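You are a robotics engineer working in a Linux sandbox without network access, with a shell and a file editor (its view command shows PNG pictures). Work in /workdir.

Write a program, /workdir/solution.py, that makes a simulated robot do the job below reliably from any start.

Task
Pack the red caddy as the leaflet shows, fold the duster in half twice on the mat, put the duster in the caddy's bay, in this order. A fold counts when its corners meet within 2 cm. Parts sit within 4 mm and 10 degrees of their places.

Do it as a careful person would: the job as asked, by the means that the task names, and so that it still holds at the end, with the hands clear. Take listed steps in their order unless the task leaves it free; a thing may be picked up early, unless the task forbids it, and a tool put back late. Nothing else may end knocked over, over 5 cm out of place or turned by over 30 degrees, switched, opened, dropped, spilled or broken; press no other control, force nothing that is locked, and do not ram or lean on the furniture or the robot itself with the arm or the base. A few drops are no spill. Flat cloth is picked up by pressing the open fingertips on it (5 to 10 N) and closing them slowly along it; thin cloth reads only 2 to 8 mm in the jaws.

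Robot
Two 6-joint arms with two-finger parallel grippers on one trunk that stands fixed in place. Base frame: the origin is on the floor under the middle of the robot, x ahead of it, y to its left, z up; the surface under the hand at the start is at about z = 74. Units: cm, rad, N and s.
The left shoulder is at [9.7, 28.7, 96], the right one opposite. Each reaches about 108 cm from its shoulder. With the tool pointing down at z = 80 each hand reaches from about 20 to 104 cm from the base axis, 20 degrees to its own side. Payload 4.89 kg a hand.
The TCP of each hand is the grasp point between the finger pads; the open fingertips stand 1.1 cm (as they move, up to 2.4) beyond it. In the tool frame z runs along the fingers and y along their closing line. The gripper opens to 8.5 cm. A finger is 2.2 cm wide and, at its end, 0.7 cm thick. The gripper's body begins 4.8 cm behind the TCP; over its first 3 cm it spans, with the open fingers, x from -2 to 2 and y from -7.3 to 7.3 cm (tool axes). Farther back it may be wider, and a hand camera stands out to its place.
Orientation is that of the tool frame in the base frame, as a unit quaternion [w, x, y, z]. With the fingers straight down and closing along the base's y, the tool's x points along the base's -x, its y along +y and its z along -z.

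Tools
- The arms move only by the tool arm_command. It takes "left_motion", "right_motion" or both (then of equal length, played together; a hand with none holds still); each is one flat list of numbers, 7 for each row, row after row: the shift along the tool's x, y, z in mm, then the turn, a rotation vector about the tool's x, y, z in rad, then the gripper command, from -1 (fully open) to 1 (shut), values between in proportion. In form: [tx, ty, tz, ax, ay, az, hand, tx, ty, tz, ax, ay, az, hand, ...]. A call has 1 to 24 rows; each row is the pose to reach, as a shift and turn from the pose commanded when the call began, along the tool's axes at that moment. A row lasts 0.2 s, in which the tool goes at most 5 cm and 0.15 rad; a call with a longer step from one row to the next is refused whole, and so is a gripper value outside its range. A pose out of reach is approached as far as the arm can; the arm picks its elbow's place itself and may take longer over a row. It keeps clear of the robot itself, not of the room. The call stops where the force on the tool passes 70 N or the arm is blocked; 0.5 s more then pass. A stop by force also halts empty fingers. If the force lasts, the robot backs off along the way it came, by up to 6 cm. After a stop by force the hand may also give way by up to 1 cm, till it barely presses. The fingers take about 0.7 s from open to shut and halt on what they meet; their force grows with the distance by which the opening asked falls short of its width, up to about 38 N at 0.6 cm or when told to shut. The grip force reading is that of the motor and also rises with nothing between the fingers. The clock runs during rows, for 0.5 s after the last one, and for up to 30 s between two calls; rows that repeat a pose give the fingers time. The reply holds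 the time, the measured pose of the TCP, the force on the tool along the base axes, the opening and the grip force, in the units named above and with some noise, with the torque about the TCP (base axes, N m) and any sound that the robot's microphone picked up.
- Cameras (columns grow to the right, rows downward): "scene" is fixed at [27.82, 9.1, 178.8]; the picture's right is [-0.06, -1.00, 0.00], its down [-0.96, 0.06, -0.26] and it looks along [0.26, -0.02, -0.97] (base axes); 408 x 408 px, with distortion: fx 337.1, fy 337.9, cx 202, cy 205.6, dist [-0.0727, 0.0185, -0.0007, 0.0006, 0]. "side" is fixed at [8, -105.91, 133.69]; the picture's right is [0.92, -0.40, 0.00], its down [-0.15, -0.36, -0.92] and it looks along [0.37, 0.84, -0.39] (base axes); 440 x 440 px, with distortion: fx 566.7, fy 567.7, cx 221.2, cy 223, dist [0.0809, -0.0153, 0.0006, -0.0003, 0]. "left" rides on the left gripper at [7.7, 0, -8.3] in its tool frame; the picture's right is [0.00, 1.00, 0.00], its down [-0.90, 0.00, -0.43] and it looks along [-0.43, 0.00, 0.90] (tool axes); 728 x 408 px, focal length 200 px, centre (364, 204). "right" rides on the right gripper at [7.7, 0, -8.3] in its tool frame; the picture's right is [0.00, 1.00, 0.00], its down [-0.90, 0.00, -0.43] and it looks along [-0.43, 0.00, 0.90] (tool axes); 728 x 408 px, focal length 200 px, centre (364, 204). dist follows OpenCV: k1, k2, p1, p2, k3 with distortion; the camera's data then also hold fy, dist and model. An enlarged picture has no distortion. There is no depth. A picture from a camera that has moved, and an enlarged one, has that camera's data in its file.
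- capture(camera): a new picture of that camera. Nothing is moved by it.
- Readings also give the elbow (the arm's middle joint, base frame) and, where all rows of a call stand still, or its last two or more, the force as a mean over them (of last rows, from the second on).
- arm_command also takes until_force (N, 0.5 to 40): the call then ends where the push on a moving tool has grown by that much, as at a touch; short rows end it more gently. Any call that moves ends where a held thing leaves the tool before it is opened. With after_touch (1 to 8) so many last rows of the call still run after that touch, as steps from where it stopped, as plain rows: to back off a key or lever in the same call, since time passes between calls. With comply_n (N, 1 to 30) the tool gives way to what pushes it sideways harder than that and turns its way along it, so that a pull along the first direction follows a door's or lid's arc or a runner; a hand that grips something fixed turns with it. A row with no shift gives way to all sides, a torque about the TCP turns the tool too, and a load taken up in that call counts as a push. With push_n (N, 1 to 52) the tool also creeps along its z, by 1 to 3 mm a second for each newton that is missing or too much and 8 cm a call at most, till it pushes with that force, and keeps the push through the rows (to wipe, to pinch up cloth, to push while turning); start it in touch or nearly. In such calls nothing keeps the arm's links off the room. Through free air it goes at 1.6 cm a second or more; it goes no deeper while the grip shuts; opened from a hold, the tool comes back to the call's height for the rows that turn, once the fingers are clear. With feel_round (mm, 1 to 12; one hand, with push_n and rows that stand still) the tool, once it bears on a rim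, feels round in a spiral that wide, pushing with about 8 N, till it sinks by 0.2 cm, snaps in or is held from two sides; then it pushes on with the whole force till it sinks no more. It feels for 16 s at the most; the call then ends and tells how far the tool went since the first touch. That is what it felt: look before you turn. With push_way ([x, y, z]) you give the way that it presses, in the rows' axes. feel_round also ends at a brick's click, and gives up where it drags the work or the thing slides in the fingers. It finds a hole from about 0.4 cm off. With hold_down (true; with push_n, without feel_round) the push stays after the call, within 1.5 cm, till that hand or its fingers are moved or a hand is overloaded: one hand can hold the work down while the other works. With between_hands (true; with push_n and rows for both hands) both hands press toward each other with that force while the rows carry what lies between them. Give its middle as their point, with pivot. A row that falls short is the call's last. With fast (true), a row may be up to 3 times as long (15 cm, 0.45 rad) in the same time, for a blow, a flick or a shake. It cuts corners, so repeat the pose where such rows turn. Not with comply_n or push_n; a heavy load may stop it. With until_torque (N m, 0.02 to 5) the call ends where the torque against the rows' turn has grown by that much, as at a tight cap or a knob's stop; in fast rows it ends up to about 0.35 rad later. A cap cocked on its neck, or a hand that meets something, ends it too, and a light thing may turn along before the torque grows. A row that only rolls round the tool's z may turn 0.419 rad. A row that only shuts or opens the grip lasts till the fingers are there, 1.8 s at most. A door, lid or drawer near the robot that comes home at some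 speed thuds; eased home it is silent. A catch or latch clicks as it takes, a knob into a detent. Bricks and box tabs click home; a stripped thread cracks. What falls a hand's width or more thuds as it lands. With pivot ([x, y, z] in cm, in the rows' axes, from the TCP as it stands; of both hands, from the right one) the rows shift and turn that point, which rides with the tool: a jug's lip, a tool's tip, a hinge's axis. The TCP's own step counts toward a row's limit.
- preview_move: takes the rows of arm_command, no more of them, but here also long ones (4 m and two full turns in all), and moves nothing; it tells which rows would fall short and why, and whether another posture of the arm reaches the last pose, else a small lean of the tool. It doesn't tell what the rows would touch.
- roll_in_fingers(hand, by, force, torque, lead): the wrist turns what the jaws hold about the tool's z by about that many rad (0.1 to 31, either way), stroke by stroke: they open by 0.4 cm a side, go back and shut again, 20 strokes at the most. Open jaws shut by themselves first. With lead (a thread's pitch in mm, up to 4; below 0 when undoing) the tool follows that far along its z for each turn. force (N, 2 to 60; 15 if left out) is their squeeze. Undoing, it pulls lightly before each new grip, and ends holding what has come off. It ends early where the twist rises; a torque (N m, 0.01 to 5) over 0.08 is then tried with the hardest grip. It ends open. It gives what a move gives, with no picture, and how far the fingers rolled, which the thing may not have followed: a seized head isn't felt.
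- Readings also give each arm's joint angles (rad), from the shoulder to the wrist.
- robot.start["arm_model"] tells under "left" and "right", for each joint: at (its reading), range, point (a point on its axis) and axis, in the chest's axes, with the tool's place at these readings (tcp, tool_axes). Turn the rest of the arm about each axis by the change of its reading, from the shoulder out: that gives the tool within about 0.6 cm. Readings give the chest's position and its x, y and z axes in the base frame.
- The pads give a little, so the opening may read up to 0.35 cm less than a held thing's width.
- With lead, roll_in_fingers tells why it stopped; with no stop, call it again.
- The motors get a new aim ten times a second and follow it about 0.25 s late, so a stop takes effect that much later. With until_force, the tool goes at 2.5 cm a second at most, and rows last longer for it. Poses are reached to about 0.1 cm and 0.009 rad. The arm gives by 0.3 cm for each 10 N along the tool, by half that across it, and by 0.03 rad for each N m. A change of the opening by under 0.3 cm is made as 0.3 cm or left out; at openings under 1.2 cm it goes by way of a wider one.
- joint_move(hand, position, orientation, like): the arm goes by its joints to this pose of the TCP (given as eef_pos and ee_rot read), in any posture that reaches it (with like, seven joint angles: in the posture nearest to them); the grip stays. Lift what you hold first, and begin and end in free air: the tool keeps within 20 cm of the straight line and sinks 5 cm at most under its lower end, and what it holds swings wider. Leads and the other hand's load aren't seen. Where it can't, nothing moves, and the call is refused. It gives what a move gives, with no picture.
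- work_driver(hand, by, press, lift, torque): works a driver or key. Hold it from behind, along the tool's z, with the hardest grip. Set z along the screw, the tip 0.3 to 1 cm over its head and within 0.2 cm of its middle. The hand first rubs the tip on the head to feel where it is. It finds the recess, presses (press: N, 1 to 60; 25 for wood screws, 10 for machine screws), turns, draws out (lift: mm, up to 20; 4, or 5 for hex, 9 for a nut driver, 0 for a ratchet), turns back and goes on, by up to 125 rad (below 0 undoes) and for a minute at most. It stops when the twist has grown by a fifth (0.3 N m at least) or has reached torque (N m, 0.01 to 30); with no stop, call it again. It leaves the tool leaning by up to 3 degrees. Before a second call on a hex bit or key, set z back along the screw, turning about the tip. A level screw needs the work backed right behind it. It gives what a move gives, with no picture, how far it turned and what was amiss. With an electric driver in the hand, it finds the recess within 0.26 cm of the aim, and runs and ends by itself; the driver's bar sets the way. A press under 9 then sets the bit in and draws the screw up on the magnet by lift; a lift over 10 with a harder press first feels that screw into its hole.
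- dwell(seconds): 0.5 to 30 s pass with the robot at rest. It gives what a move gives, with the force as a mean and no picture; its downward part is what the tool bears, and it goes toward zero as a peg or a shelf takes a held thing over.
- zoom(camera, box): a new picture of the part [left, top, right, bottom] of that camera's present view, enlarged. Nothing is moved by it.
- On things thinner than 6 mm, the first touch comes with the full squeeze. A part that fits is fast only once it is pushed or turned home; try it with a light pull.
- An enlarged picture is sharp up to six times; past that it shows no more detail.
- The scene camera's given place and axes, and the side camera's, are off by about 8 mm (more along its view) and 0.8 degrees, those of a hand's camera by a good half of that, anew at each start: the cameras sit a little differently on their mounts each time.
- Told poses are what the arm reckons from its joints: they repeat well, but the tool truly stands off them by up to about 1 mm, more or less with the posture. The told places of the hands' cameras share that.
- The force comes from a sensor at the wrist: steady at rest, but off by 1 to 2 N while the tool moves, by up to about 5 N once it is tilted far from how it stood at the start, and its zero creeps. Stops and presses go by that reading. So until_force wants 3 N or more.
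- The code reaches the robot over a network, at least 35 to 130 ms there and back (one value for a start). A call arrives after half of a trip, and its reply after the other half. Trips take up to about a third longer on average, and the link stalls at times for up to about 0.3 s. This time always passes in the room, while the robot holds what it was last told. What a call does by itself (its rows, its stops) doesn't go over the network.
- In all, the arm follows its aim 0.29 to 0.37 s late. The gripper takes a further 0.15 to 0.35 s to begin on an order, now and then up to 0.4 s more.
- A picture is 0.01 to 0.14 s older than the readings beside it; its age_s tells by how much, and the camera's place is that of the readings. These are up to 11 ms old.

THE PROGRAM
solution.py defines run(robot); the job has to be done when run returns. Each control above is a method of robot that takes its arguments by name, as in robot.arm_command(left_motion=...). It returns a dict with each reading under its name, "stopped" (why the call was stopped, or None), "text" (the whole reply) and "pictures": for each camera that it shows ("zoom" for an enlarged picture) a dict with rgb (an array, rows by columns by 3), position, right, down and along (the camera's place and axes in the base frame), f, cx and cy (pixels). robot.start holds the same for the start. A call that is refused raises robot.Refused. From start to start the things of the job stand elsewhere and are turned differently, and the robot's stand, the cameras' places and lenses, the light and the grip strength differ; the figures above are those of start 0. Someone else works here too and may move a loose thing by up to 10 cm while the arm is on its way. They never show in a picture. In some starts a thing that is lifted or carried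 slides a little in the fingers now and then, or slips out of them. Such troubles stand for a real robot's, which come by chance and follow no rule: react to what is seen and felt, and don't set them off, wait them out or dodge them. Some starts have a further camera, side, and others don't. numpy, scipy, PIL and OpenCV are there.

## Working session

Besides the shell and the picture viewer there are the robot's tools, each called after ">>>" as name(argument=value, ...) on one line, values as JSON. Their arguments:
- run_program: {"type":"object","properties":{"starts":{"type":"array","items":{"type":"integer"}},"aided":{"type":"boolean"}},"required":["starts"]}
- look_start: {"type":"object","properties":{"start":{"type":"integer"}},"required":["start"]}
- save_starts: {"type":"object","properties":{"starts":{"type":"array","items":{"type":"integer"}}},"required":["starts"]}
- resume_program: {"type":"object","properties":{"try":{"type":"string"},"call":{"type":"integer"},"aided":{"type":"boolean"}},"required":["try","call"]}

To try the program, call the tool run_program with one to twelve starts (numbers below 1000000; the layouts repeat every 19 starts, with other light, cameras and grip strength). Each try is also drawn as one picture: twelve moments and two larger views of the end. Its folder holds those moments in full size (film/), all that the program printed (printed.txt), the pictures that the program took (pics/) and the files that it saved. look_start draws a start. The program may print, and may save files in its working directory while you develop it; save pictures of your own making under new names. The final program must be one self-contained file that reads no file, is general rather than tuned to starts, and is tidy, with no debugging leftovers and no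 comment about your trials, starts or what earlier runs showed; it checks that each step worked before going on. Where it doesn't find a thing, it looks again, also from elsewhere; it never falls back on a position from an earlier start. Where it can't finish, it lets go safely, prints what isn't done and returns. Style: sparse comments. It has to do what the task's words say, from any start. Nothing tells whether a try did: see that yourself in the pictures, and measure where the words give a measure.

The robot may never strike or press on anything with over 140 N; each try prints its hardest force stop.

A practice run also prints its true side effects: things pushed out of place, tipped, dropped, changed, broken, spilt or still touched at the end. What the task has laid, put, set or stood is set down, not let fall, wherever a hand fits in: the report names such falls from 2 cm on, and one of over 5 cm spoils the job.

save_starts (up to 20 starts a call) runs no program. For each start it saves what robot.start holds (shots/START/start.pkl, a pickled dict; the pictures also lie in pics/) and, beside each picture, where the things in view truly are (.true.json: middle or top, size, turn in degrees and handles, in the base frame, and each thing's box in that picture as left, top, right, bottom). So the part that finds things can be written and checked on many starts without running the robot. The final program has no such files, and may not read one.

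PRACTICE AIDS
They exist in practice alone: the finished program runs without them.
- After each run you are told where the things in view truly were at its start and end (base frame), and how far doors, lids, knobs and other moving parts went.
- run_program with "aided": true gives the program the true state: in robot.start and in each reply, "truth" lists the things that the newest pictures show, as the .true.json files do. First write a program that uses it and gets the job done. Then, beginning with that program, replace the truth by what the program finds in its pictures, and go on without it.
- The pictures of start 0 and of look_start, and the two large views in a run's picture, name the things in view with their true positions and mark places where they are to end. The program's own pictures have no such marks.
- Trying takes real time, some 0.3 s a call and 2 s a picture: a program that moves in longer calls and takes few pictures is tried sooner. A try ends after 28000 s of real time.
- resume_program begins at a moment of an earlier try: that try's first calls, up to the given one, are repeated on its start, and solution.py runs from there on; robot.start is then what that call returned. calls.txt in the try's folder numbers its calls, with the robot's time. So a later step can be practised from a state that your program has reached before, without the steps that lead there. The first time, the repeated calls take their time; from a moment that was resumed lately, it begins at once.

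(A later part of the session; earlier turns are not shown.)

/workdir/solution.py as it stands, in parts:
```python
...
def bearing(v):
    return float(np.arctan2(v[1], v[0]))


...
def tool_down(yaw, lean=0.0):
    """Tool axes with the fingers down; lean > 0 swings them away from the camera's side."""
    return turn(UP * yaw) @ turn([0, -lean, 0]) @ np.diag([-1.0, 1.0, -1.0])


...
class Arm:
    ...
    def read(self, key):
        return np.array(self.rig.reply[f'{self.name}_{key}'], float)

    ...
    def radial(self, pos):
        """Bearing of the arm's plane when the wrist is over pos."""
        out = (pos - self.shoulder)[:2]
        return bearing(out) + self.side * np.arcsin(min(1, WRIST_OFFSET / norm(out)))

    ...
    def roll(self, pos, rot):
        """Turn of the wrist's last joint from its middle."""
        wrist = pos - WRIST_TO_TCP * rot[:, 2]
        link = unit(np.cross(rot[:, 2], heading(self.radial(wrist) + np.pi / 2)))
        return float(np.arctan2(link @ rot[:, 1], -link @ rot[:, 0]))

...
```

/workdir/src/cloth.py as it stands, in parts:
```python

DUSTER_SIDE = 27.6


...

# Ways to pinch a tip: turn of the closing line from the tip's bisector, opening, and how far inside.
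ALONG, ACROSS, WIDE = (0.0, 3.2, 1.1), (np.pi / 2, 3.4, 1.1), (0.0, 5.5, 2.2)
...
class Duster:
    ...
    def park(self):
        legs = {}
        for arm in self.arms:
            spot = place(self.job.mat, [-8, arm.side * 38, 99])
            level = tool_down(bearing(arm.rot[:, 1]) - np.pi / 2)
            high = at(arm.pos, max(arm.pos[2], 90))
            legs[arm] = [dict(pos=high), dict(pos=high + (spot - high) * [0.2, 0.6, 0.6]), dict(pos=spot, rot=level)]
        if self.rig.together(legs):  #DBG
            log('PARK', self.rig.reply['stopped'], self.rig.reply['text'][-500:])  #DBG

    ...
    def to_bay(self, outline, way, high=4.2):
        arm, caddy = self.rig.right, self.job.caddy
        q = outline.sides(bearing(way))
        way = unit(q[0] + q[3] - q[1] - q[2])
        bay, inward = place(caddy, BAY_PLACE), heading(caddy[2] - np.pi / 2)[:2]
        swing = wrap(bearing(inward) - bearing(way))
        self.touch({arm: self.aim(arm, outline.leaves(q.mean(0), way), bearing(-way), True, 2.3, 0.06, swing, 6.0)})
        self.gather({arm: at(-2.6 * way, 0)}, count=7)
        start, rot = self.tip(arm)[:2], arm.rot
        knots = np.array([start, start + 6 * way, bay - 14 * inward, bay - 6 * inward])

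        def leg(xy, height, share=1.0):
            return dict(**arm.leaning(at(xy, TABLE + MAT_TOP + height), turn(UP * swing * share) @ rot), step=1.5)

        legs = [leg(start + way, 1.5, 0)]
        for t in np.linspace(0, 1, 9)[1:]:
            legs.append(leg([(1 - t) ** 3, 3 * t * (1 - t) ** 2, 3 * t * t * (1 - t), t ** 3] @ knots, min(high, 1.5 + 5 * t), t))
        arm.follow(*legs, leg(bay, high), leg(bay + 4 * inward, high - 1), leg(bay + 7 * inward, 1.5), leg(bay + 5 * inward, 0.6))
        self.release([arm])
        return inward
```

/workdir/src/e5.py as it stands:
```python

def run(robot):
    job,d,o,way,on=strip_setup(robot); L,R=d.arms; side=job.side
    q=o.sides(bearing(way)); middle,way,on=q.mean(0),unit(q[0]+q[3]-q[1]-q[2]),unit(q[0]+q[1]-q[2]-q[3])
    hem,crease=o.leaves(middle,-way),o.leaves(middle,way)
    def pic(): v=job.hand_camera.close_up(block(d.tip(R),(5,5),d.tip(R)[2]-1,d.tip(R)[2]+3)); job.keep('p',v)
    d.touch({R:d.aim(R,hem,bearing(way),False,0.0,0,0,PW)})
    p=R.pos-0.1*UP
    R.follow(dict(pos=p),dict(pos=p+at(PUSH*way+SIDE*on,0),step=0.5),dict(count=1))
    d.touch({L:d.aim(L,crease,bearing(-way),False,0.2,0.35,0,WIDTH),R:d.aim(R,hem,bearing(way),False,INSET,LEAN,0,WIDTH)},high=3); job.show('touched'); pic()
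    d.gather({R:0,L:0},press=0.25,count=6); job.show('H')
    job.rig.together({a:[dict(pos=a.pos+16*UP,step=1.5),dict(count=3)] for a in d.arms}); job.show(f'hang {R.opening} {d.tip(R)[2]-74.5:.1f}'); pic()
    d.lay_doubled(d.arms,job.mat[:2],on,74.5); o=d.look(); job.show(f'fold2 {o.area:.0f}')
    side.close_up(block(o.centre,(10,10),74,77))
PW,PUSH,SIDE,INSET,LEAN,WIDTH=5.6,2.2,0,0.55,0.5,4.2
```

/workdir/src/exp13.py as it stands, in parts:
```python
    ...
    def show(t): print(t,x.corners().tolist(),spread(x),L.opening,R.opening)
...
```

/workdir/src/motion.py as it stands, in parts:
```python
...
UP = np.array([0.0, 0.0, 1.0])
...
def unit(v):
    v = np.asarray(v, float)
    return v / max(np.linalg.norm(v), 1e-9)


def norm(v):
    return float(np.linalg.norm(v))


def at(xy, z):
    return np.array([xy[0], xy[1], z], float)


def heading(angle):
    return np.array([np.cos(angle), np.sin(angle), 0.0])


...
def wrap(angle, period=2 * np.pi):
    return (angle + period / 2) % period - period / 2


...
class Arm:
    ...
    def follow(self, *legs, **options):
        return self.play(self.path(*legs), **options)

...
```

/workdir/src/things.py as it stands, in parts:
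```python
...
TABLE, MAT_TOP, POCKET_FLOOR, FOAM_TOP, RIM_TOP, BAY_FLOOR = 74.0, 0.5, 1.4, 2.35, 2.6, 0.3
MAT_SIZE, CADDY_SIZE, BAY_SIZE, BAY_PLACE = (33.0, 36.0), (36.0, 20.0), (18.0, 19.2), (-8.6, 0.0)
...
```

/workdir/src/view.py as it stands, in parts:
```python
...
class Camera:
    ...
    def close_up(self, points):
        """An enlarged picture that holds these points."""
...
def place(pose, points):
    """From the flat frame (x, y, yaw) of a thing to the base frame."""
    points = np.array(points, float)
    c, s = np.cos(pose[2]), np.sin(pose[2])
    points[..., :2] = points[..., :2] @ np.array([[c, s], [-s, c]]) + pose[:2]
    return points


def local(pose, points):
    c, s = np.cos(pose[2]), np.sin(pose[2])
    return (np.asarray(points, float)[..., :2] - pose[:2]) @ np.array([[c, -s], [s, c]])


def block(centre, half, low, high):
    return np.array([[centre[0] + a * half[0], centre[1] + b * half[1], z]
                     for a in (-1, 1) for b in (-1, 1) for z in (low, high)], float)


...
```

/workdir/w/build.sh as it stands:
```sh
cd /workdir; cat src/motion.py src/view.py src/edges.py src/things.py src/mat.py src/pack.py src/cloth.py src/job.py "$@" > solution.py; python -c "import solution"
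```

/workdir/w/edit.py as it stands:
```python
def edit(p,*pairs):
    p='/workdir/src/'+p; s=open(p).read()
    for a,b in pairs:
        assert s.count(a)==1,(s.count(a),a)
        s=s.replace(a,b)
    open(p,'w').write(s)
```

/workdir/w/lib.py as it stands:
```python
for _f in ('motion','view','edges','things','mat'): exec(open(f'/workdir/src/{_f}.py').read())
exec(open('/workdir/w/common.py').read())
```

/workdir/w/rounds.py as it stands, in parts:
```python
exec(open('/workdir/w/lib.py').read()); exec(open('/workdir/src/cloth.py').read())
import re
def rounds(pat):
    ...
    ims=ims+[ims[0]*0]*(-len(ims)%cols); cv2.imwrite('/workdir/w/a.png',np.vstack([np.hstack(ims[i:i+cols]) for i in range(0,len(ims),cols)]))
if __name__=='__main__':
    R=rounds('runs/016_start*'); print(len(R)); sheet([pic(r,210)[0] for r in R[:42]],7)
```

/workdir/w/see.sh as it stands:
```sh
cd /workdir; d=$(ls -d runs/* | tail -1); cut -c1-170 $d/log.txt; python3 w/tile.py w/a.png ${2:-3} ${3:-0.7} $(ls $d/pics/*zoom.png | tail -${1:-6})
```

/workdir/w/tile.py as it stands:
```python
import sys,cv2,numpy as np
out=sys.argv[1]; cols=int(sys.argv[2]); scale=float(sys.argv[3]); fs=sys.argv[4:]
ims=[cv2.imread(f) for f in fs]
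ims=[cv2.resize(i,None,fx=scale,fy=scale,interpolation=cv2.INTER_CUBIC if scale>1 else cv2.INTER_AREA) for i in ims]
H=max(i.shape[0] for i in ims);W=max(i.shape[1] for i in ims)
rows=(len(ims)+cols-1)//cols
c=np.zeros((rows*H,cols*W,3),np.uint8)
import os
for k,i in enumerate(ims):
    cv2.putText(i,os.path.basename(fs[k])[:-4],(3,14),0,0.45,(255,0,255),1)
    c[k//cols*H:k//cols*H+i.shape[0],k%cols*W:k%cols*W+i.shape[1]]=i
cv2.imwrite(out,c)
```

```bash
cd /workdir; sh w/see.sh 7 4 0.6
```

```text
start t274 Ba(7.6,5.7,0.1) Bb(7.4,5.6,0.4) Ta(6.4,6.3,0.1) Tb(5.6,5.6,0.8) 2.1
   slid zt -0.02 F 2.8 t285 Ba(6.4,5.7,0.1) Bb(6.3,5.7,0.4) Ta(6.1,6.4,0.1) Tb(5.2,5.4,1.9) 2.2
pushed t287 Ba(6.4,5.8,0.1) Bb(7.1,5.7,1.0) Ta(6.2,6.4,0.1) Tb(5.5,5.5,1.4) 1.7
   slid zt -0.04 F 2.1 t296 Ba(5.4,5.8,0.1) Bb(5.4,5.8,0.4) Ta(5.1,6.4,0.1) Tb(4.2,5.5,2.1) 2.3
pushed t298 Ba(6.5,5.7,0.1) Bb(6.9,5.7,1.2) Ta(5.6,6.3,0.1) Tb(5.4,5.5,2.0) 2.2
   slid zt 1.00 F -0.7 t306 Ba(7.4,5.7,0.1) Bb(7.4,5.7,0.3) Ta(6.2,6.4,0.1) Tb(5.9,5.8,0.7) 1.5
pulled t308 Ba(7.4,5.7,0.1) Bb(7.4,5.7,0.3) Ta(6.2,6.4,0.1) Tb(5.9,5.7,0.7) 1.6
PARK None  0.1
right_joint angles: [0.072, 0.274, 0.0, 1.723, 1.993, 1.569, -3.06]
right_elbow: [17.4, -40.5, 136.91]
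right hand out of reach, approached as far as the arm can: row 11 (row 11: joint 6 at its end (1 is at the shoulder); short by 2.2 cm and 0.017 rad)
left joints allow a turn about the tool's z of: [1.92, -4.014]
right joints allow a turn about the tool's z of: [6.109, 0.0]
chest position: [0.0, 0.0, 95.99]
chest axes: [[1.0, -0.0002, 0.0001], [0.0002, 1.0, 0.0001], [-0.0001, -0.0001, 1.0]]
   touch right zt 0.20
   gather [('right', 0.57, np.float64(13.0))] 326.7
bay t339 Ba(3.3,6.5,0.1) Bb(4.0,6.6,0.1) Ta(3.1,7.0,0.0) Tb(2.6,6.6,0.5) 1.5
```

View /workdir/w/a.png

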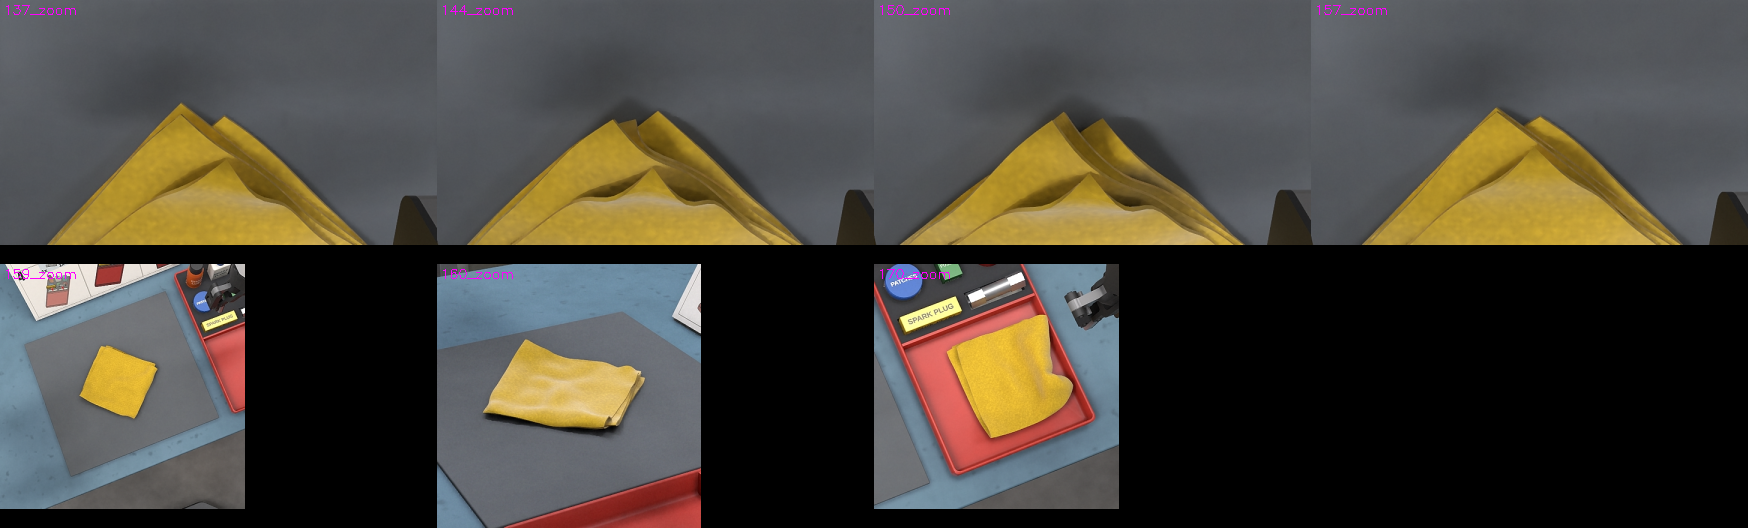

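```bash
cd /workdir; cat > w/e.py <<'EOF'
exec(open('w/edit.py').read())
edit('cloth.py',("""            level = tool_down(bearing(arm.rot[:, 1]) - np.pi / 2)
""","""            level = tool_down(arm.radial(spot) - np.clip(arm.roll(arm.pos, arm.rot), -1.6, 1.6) * ROLLSIGN)
"""),("DUSTER_SIDE = 27.6","DUSTER_SIDE = 27.6\nROLLSIGN = 1"))
EOF
python3 w/e.py; sh w/build.sh; python3 - <<'EOF'
from solution import *
class A(Arm):
    def __init__(s): s.side=-1; s.shoulder=np.array([6,-42,96.])
a=A(); p=np.array([60,0,80.])
for y in (0,1,2): print(y-a.radial(p), a.roll(p,tool_down(y)))
EOF
```

```text
-0.4638921970309331 0.46389219703093326
0.5361078029690669 -0.5361078029690667
1.536107802969067 -1.5361078029690667
```

```bash
cd /workdir; sed -i 's/ \* ROLLSIGN//; /^ROLLSIGN/d' src/cloth.py; python3 - <<'EOF'
s=open('src/e5.py').read()
s=s.replace("job.show('H')\n","""job.show('H')
    R.follow(dict(pos=R.pos+RISE*UP),dict(width=OPEN),dict(pos=R.pos+RISE*UP-at(BACK*way,0),step=0.4),dict(count=2)); pic()
    R.follow(dict(width=0)); job.show(f'regrip {R.opening}')
""")
s=s.replace("    side.close_up(block(o.centre,(10,10),74,77))\n","""    side.close_up(block(o.centre,(10,10),74,77))
    d.to_bay(o,on); d.park(); job.scene.close_up(block(place(job.caddy,BAY_PLACE),(12,12),74,76))
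    job.frame=(place(job.caddy,BAY_PLACE),heading(job.caddy[2]+np.pi/2)[:2],heading(job.caddy[2])[:2],job.frame[3]); job.show('bay')
""")
s=s[:s.index('PW,PUSH,SIDE,INSET,LEAN,WIDTH=')]+"PW,PUSH,SIDE,INSET,LEAN,WIDTH,RISE,OPEN,BACK=5.6,2.2,0,0.6,0.4,5.6,0.35,2.2,0.6\n"
open('src/e5.py','w').write(s)
s=open('src/cloth.py').read()
s=s.replace("leg(bay + 4 * inward, high - 1), leg(bay + 7 * inward, 1.5), leg(bay + 5 * inward, 0.6))","leg(bay + 3 * inward, high - 1), leg(bay + 4.5 * inward, 1.5), leg(bay + 3 * inward, 0.6))")
open('src/cloth.py','w').write(s)
EOF
sh w/build.sh src/dbg.py src/e5.py
```

```text
(no output)
```

>>> resume_program(try="018_start7", call=74, aided=true)

```text
start 7: the program ran to its end; ended at 302 s after 35 calls; force stops 0; side effects: none; picture: runs/044_start7/film.png
truly, at the start (base frame, cm): breakdown caddy middle [61.5, -28.5, 75.3], turned -90.0 degrees; chain lube can middle [71.0, -8.5, 79.4], turned -90.0 degrees; brake fluid bottle middle [71.0, 13.5, 78.4], turned -90.0 degrees; bulb carton middle [71.0, 2.5, 77.3], turned -90.0 degrees; patch tin middle [60.5, 2.5, 75.7], turned -90.0 degrees; fuse carton middle [50.5, -8.5, 75.6], turned -90.0 degrees; tape roll middle [60.5, 13.5, 75.4], turned -90.0 degrees; spark plug carton middle [60.5, -8.5, 75.6], turned -90.0 degrees; box spanner middle [50.5, 7.5, 75.5], turned -90.0 degrees; duster middle [77.4, 34.6, 76.0], its own corners [[70.3, 40.4, 75.8], [75.2, 34.4, 74.3], [72.9, 29.0, 74.1], [83.1, 41.6, 74.1]], 24% lying open; mat top [60.5, 2.5, 74.5], turned -90.0 degrees; caddy's bay top [52.9, -28.5, 74.3], turned -90.0 degrees; rubber mat middle [60.5, 2.5, 74.2], turned -90.0 degrees
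truly, at the end (base frame, cm): breakdown caddy middle [61.5, -28.5, 75.3], turned -90.0 degrees; chain lube can middle [76.0, -22.3, 80.3], turned -90.0 degrees; brake fluid bottle middle [76.1, -28.5, 79.3], turned -90.0 degrees; bulb carton middle [76.2, -34.7, 78.2], turned -90.0 degrees; patch tin middle [70.0, -22.3, 76.6], turned -91.0 degrees; fuse carton middle [70.0, -28.7, 76.5], turned -90.0 degrees; tape roll middle [70.1, -34.8, 76.3], turned -90.0 degrees; spark plug carton middle [64.4, -23.9, 76.5], turned -90.0 degrees; box spanner middle [64.5, -33.4, 76.9], turned -90.0 degrees; duster middle [52.9, -28.3, 74.9], its own corners [[59.2, -21.1, 74.9], [58.5, -22.7, 75.1], [59.7, -22.3, 74.5], [59.4, -21.6, 74.5]], 26% lying open; mat top [60.5, 2.5, 74.5], turned -90.0 degrees; caddy's bay top [52.9, -28.5, 74.3], turned -90.0 degrees
```

```bash
cd /workdir; sh w/see.sh 6 3 0.6 | grep -v "touch \|laid\|start"
```

```text
touched t247 Ba(-13.8,5.7,0.1) Bb(13.9,5.8,0.1) Ta(-13.5,6.3,0.4) Tb(12.2,5.2,0.4) [0.7, 1.8]
   gather [('right', 0.39, np.float64(7.0)), ('left', 0.29, np.float64(5.0))] 256.6
H t257 Ba(-11.1,6.4,0.2) Bb(10.7,6.9,0.3) Ta(-11.4,6.4,0.3) Tb(9.6,5.5,0.3) [0.3, 1.8]
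regrip 0.31 t260 Ba(-11.1,6.4,0.2) Bb(10.7,6.7,0.2) Ta(-11.2,6.4,0.3) Tb(9.8,5.2,0.3) [0.2, 1.7]
hang 0.31 16.7 t264 Ba(-1.9,6.2,5.5) Bb(1.8,6.4,5.5) Ta(-2.3,6.2,5.9) Tb(1.2,5.3,6.8) 4.2
fold2 199 t278 Ba(6.2,5.8,0.2) Bb(6.6,6.2,0.4) Ta(5.6,5.9,0.1) Tb(5.6,5.2,0.6) 1.5
   gather [('right', 0.47, np.float64(7.9))] 289.6
bay t302 Ba(6.9,6.5,0.0) Bb(7.4,6.3,0.4) Ta(6.2,6.8,0.0) Tb(5.8,5.6,0.6) 1.8
```

View /workdir/w/a.png

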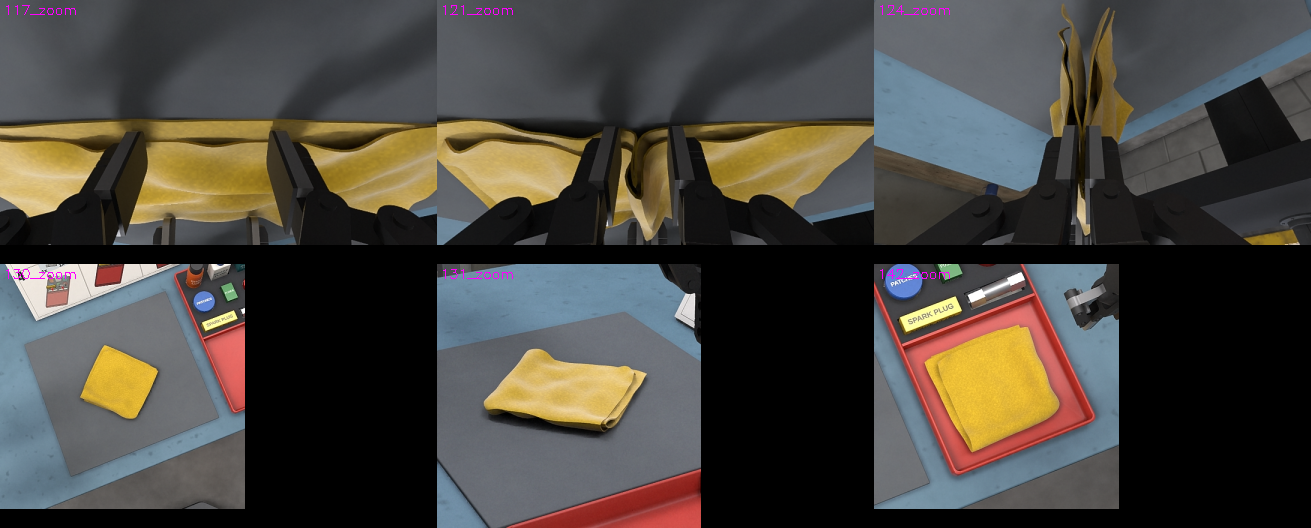

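```bash
cd /workdir; python3 w/rounds.py; ls -d runs/01[3-9]* runs/02[0-3]* | tr '\n' ' '; grep -h "pinch\|round\|pair\|single" runs/016_start7/log.txt | cut -c1-140 | head -30
```

```text
59
runs/013_start0 runs/014_start0 runs/014_start1 runs/014_start10 runs/014_start2 runs/014_start3 runs/014_start6 runs/014_start7 runs/014_start8 runs/015_start0 runs/015_start10 runs/015_start11 runs/015_start12 runs/015_start14 runs/015_start2 runs/015_start3 runs/015_start6 runs/015_start7 runs/015_start8 runs/016_start0 runs/016_start1 runs/016_start10 runs/016_start11 runs/016_start14 runs/016_start18 runs/016_start2 runs/016_start3 runs/016_start5 runs/016_start6 runs/016_start7 runs/016_start8 runs/017_start7 runs/018_start7 runs/019_start7 runs/020_start7 runs/021_start7 runs/022_start7 runs/023_start7    pinch left way 0.0 5.5 2.2 zt 0.68 F 4 w 0.29 [] t 101.5
round 0 area 299 t 116.4 [[67.7, 13.0, 74.6], [65.9, 0.5, 74.6], [45.7, -12.2, 74.6], [57.7, 7.4, 75.7]] 0.4
  pair 0 2
   pinch left way 0.0 3.2 1.1 zt 0.19 F 6 w 0.16 [(0, [-0.1, 0.0, 0.2])] t 124.5
   pinch right way 0.0 3.2 1.1 zt 0.43 F 3 w 0.16 [(2, [0.6, -0.0, -0.8])] t 133.3
round 1 area 360 t 156.1 [[50.7, 18.5, 74.6], [71.7, 2.5, 74.6], [51.6, -14.4, 76.6], [68.8, 2.7, 74.6]] 0.48
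  pair 1 2
   pinch left way 0.0 3.2 1.1 zt 0.26 F 4 w 0.16 [(1, [0.2, 0.0, 0.1]), (3, [0.2, -1.7, 2.0])] t 165.1
   pinch right way 0.0 3.2 1.1 zt 0.25 F 7 w 0.21 [(2, [0.6, 0.0, -1.6])] t 177.4
round 2 area 749 t 197.0 [[46.9, 14.8, 74.6], [73.3, 15.0, 74.6], [75.3, -11.0, 76.1], [48.3, -12.0, 74.6]] 0.97
```

View /workdir/w/a.png

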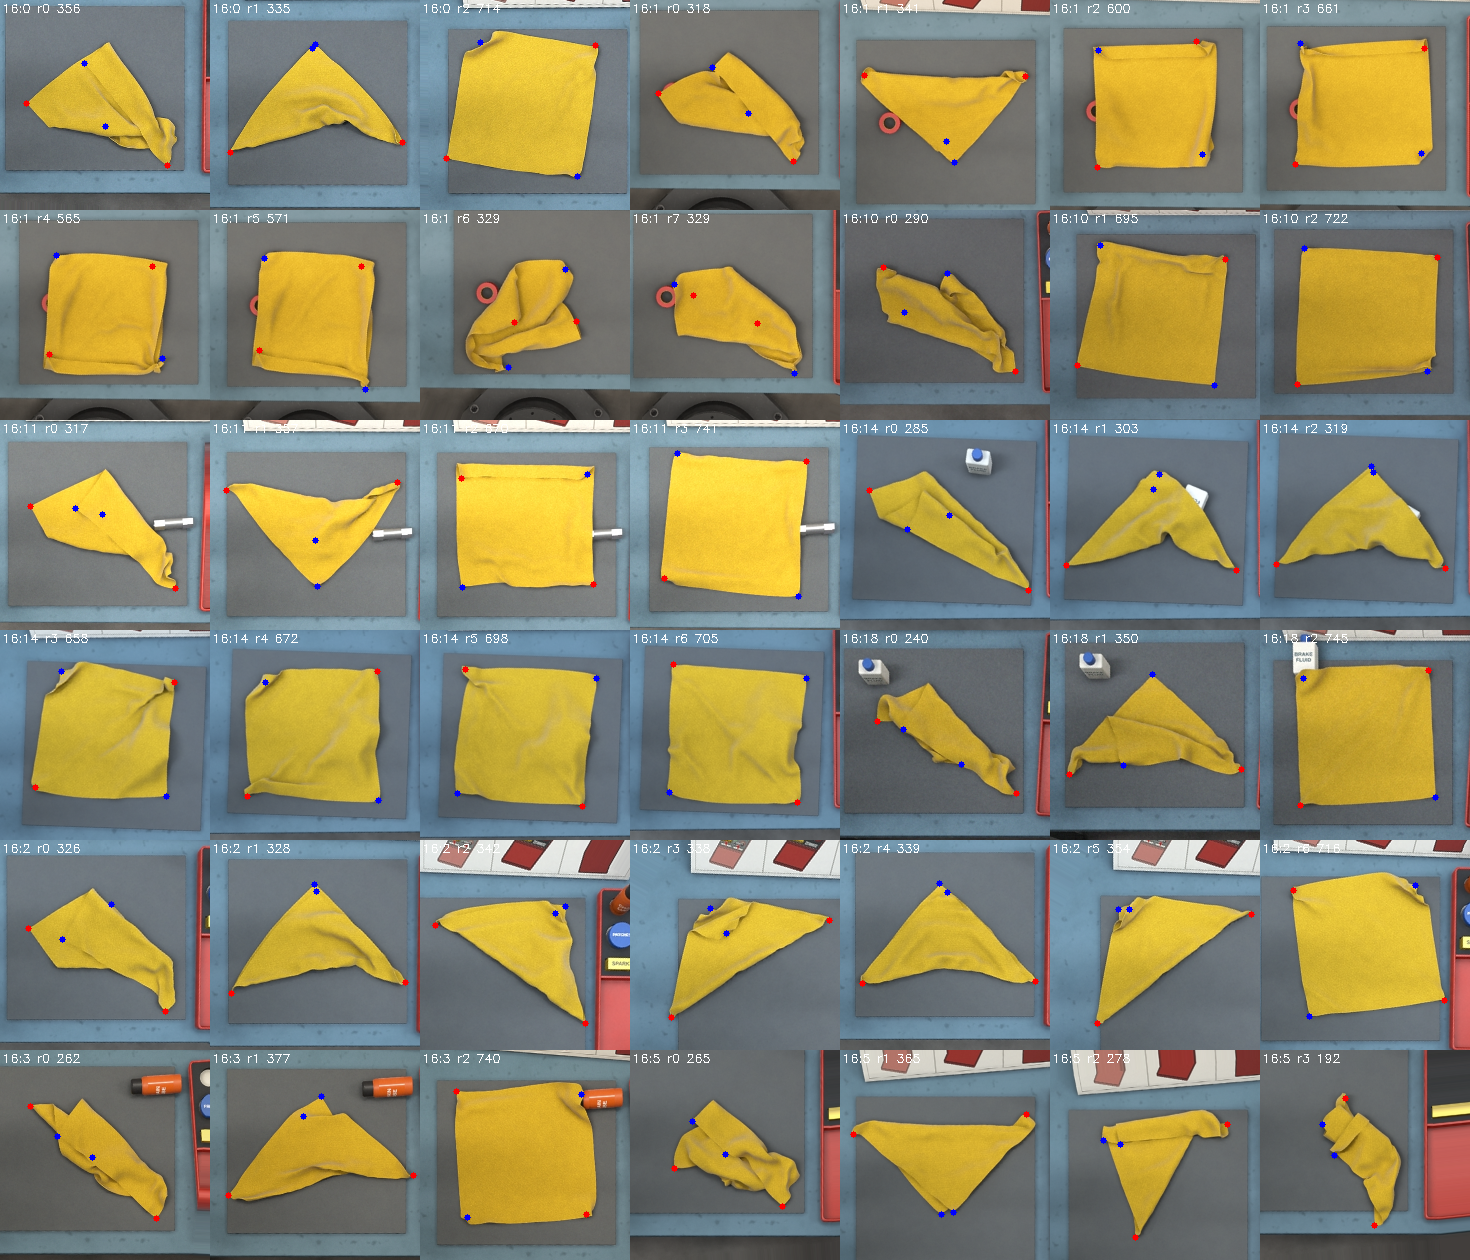

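```bash
cd /workdir; cp src/cloth.py src/cloth_old.py; cat > src/outline.py <<'EOF'


DUSTER_SIDE, CLOTH_LEVEL = 27.6, TABLE + MAT_TOP


def yellow(rgb):
    hsv = cv2.cvtColor(cv2.GaussianBlur(rgb, (0, 0), 0.8), cv2.COLOR_RGB2HSV)
    return ((hsv[..., 0] > 16) & (hsv[..., 0] < 38) & (hsv[..., 1] > 70)).astype(np.uint8)


def flat(angle):
    return heading(angle)[:2]


def leftward(way):
    return np.array([-way[1], way[0]])


class Spot:
    """A point on the duster's edge, with the bearing from it into the cloth."""

    def __init__(self, point, inward):
        self.point, self.inward = np.array(point, float), float(inward)


class Outline:
    """The duster's silhouette, counter-clockwise in even steps."""
    STEP = 0.25

    def __init__(self, points):
        area = cv2.contourArea(points.astype(np.float32), oriented=True)
        points = gaussian_filter1d(points if area > 0 else points[::-1], 1.0, axis=0, mode='wrap')
        closed = np.vstack([points, points[:1]])
        run = np.r_[0, np.linalg.norm(np.diff(closed, axis=0), axis=1).cumsum()]
        steps = np.arange(0, run[-1], self.STEP)
        self.points = np.stack([np.interp(steps, run, closed[:, i]) for i in (0, 1)], 1)
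        moments = cv2.moments(self.points.astype(np.float32))
        self.area, self.centre = abs(area), np.array([moments['m10'], moments['m01']]) / moments['m00']

    def point(self, k, onward=0.0):
        return self.points[(k + np.round(np.divide(onward, self.STEP)).astype(int)) % len(self.points)]

    def nearest(self, point):
        return int(np.linalg.norm(self.points - point, axis=1).argmin())

    def corner(self, k, span=4.0):
        """Inner angle and inward bisector at point k."""
        ahead, behind = self.point(k, span) - self.point(k, 0.5), self.point(k, -span) - self.point(k, -0.5)
        first = np.arctan2(ahead[..., 1], ahead[..., 0])
        angle = (np.arctan2(behind[..., 1], behind[..., 0]) - first) % (2 * np.pi)
        return angle, first + angle / 2

    def spot(self, k, span=3.0):
        return Spot(self.point(k), self.corner(k, span)[1])

    def tips(self, bluntest=2.6):
        index = np.arange(len(self.points))
        bulge = np.linalg.norm(self.points - (self.point(index, 2.0) + self.point(index, -2.0)) / 2, axis=1)
        bulge[self.corner(index, 2.0)[0] > np.pi] = 0
        peaks = index[(bulge == maximum_filter1d(bulge, 21, mode='wrap')) & (bulge > 0)]
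        return [k for k in peaks if self.corner(k)[0] < bluntest]

    def straight(self, k, way, tolerance=0.8):
        """How far the outline runs straight on from point k."""
        for length in np.arange(3, 45, 0.5):
            run = self.point(k, way * np.arange(1, length, 0.5)) - self.point(k, way * 1.0)
            if np.abs(run @ leftward(unit(run[-1]))).max() > tolerance:
                break
        return length - 1

    def ends(self):
        """The two points that lie farthest apart."""
        first = self.nearest(self.points[np.linalg.norm(self.points - self.centre, axis=1).argmax()])
        second = int(np.linalg.norm(self.points - self.points[first], axis=1).argmax())
        return int(np.linalg.norm(self.points - self.points[second], axis=1).argmax()), second

    def quadrangle(self, yaw):
        """Corners of the quadrangle that fits the straight parts, seen along yaw: far left, near left, near right, far right."""
        centre, _, angle = cv2.minAreaRect(self.points.astype(np.float32))
        pose = np.array([*centre, yaw + wrap(np.radians(angle) - yaw, np.pi / 2)])
        points = local(pose, self.points)
        half, lines = np.abs(points).max(0), []
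        for axis, sign in ((0, 1), (1, 1), (0, -1), (1, -1)):
            on = points[(sign * points[:, axis] > 0.3 * half[axis]) & (np.abs(points[:, 1 - axis]) < 0.7 * half[1 - axis])]
            slope, offset = theilslopes(on[:, axis], on[:, 1 - axis], method='joint')[:2] if len(on) > 4 else (0, sign * half[axis])
            lines.append([*np.roll([1, -slope], axis), offset])
        pairs = np.stack([lines, np.roll(lines, -1, 0)], 1)
        return place(pose, np.linalg.solve(pairs[..., :2], pairs[..., 2:])[..., 0])

    def frame(self, yaw):
        """Middle of that quadrangle and its directions ahead and to the left."""
        q = self.quadrangle(yaw)
        return q.mean(0), unit(q[0] + q[3] - q[1] - q[2]), unit(q[0] + q[1] - q[2] - q[3])

    def leaves(self, origin, way):
        """Where a ray from inside leaves the silhouette."""
        offset = self.points - origin
        return self.points[(np.abs(offset @ leftward(way)) + 100 * (offset @ way < 0)).argmin()]
EOF
python3 - <<'EOF'
s=open('/workdir/src/cloth_old.py').read()
s=s[s.index('# Ways to pinch'):]
open('/workdir/src/cloth.py','w').write('\n\n'+s)
EOF
sed -i 's#src/cloth.py#src/outline.py src/cloth.py#' w/build.sh; sed -i "s#exec(open('/workdir/src/cloth.py').read())#exec(open('/workdir/src/outline.py').read()); exec(open('/workdir/src/cloth.py').read())#" w/rounds.py
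cat > w/t30.py <<'EOF'
exec(open('/workdir/w/rounds.py').read().split("if __name__")[0])
R=rounds('runs/016_start*')+rounds('runs/015_start*')
for r in R:
    o=r['o']; c=r['c'][:,:2]
    if o.area<480:
        a,b=o.ends(); A,B=o.point(a),o.point(b); n=leftward(unit(B-A)); h=(o.points-A)@n; k=np.abs(h).argmax(); P=o.point(k)
        dist=lambda p:np.linalg.norm(c-p,axis=1).min()
        print(r['run'][1:].replace('_start',':'),r['r'],f"area {o.area:.0f} D {norm(A-B):.1f} h {abs(h[k]):.1f} other {min(h.max(),-h.min()):.1f} legs {norm(P-A):.0f} {norm(P-B):.0f} | {dist(A):.1f} {dist(B):.1f} {dist(P):.1f} ang {o.corner(a)[0]:.1f} {o.corner(b)[0]:.1f}")
EOF
python3 w/t30.py | sort -k6 -n | awk 'NR%2' | cut -c1-110
```

```text
15:6 0 area 213 D 22.7 h 10.4 other 4.9 legs 22 11 | 0.5 1.5 0.1 ang 1.6 1.4
16:8 0 area 240 D 24.2 h 9.3 other 7.5 legs 20 12 | 6.8 0.3 5.7 ang 1.6 1.7
15:8 0 area 243 D 24.9 h 10.2 other 7.1 legs 13 19 | 0.5 6.4 6.4 ang 1.5 1.6
15:7 2 area 232 D 25.8 h 11.4 other 5.5 legs 24 12 | 0.3 2.8 0.3 ang 0.7 2.4
16:5 3 area 192 D 27.5 h 7.6 other 5.9 legs 14 17 | 1.1 1.3 13.1 ang 0.8 0.8
16:5 2 area 278 D 29.1 h 17.2 other 4.8 legs 23 22 | 0.1 3.5 2.7 ang 0.7 2.6
16:1 7 area 329 D 30.9 h 9.0 other 8.7 legs 25 12 | 0.4 1.6 8.7 ang 1.4 1.8
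16:1 0 area 318 D 31.3 h 13.4 other 3.6 legs 25 17 | 2.0 0.4 4.8 ang 1.8 1.5
15:3 0 area 258 D 32.2 h 10.4 other 3.6 legs 26 14 | 1.3 0.1 5.0 ang 1.2 1.6
16:2 0 area 326 D 32.8 h 12.7 other 4.6 legs 28 15 | 2.7 0.3 4.7 ang 1.6 1.6
16:18 0 area 240 D 33.3 h 8.0 other 4.2 legs 28 10 | 0.2 4.9 10.6 ang 0.8 1.7
15:0 0 area 278 D 33.4 h 13.0 other 3.6 legs 27 16 | 0.2 0.2 9.3 ang 0.9 1.5
15:12 0 area 263 D 33.6 h 8.5 other 4.5 legs 24 14 | 0.3 0.0 6.5 ang 0.9 0.9
16:1 1 area 341 D 33.7 h 17.3 other 2.7 legs 25 23 | 1.3 0.7 0.4 ang 1.6 1.1
16:3 0 area 262 D 33.9 h 8.0 other 3.4 legs 11 28 | 0.2 0.5 9.1 ang 0.9 1.3
15:12 1 area 330 D 34.4 h 19.5 other 1.5 legs 26 26 | 0.2 1.7 0.0 ang 0.8 0.5
16:7 1 area 360 D 34.5 h 19.5 other 2.3 legs 26 26 | 1.4 1.1 0.1 ang 0.8 1.5
16:0 1 area 335 D 34.7 h 20.5 other 0.3 legs 27 26 | 0.3 0.2 0.0 ang 0.8 0.9
16:2 1 area 328 D 34.7 h 20.2 other 0.5 legs 27 27 | 0.2 0.9 0.1 ang 0.7 0.9
16:18 1 area 350 D 34.9 h 18.9 other 1.4 legs 26 26 | 0.8 0.4 0.1 ang 0.8 1.3
15:10 1 area 352 D 35.1 h 20.2 other 1.9 legs 27 27 | 0.3 0.1 0.1 ang 0.8 1.4
15:3 1 area 369 D 35.4 h 19.0 other 1.4 legs 26 26 | 0.2 0.6 0.2 ang 0.9 1.3
16:2 2 area 342 D 35.9 h 16.9 other 0.6 legs 24 26 | 0.5 0.9 0.4 ang 0.8 1.0
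16:5 6 area 405 D 36.2 h 19.2 other 2.8 legs 26 27 | 0.5 1.8 0.1 ang 0.7 1.3
16:5 1 area 365 D 36.8 h 17.3 other 2.2 legs 26 24 | 2.7 0.7 0.2 ang 1.3 1.1
16:3 1 area 377 D 37.1 h 17.6 other 1.7 legs 24 27 | 0.2 0.0 0.0 ang 1.0 1.2
15:0 2 area 354 D 37.6 h 14.7 other 1.2 legs 22 25 | 0.2 0.2 3.0 ang 1.0 0.8
16:2 5 area 354 D 37.7 h 15.7 other 0.8 legs 26 23 | 0.6 0.3 0.3 ang 0.6 0.9
```

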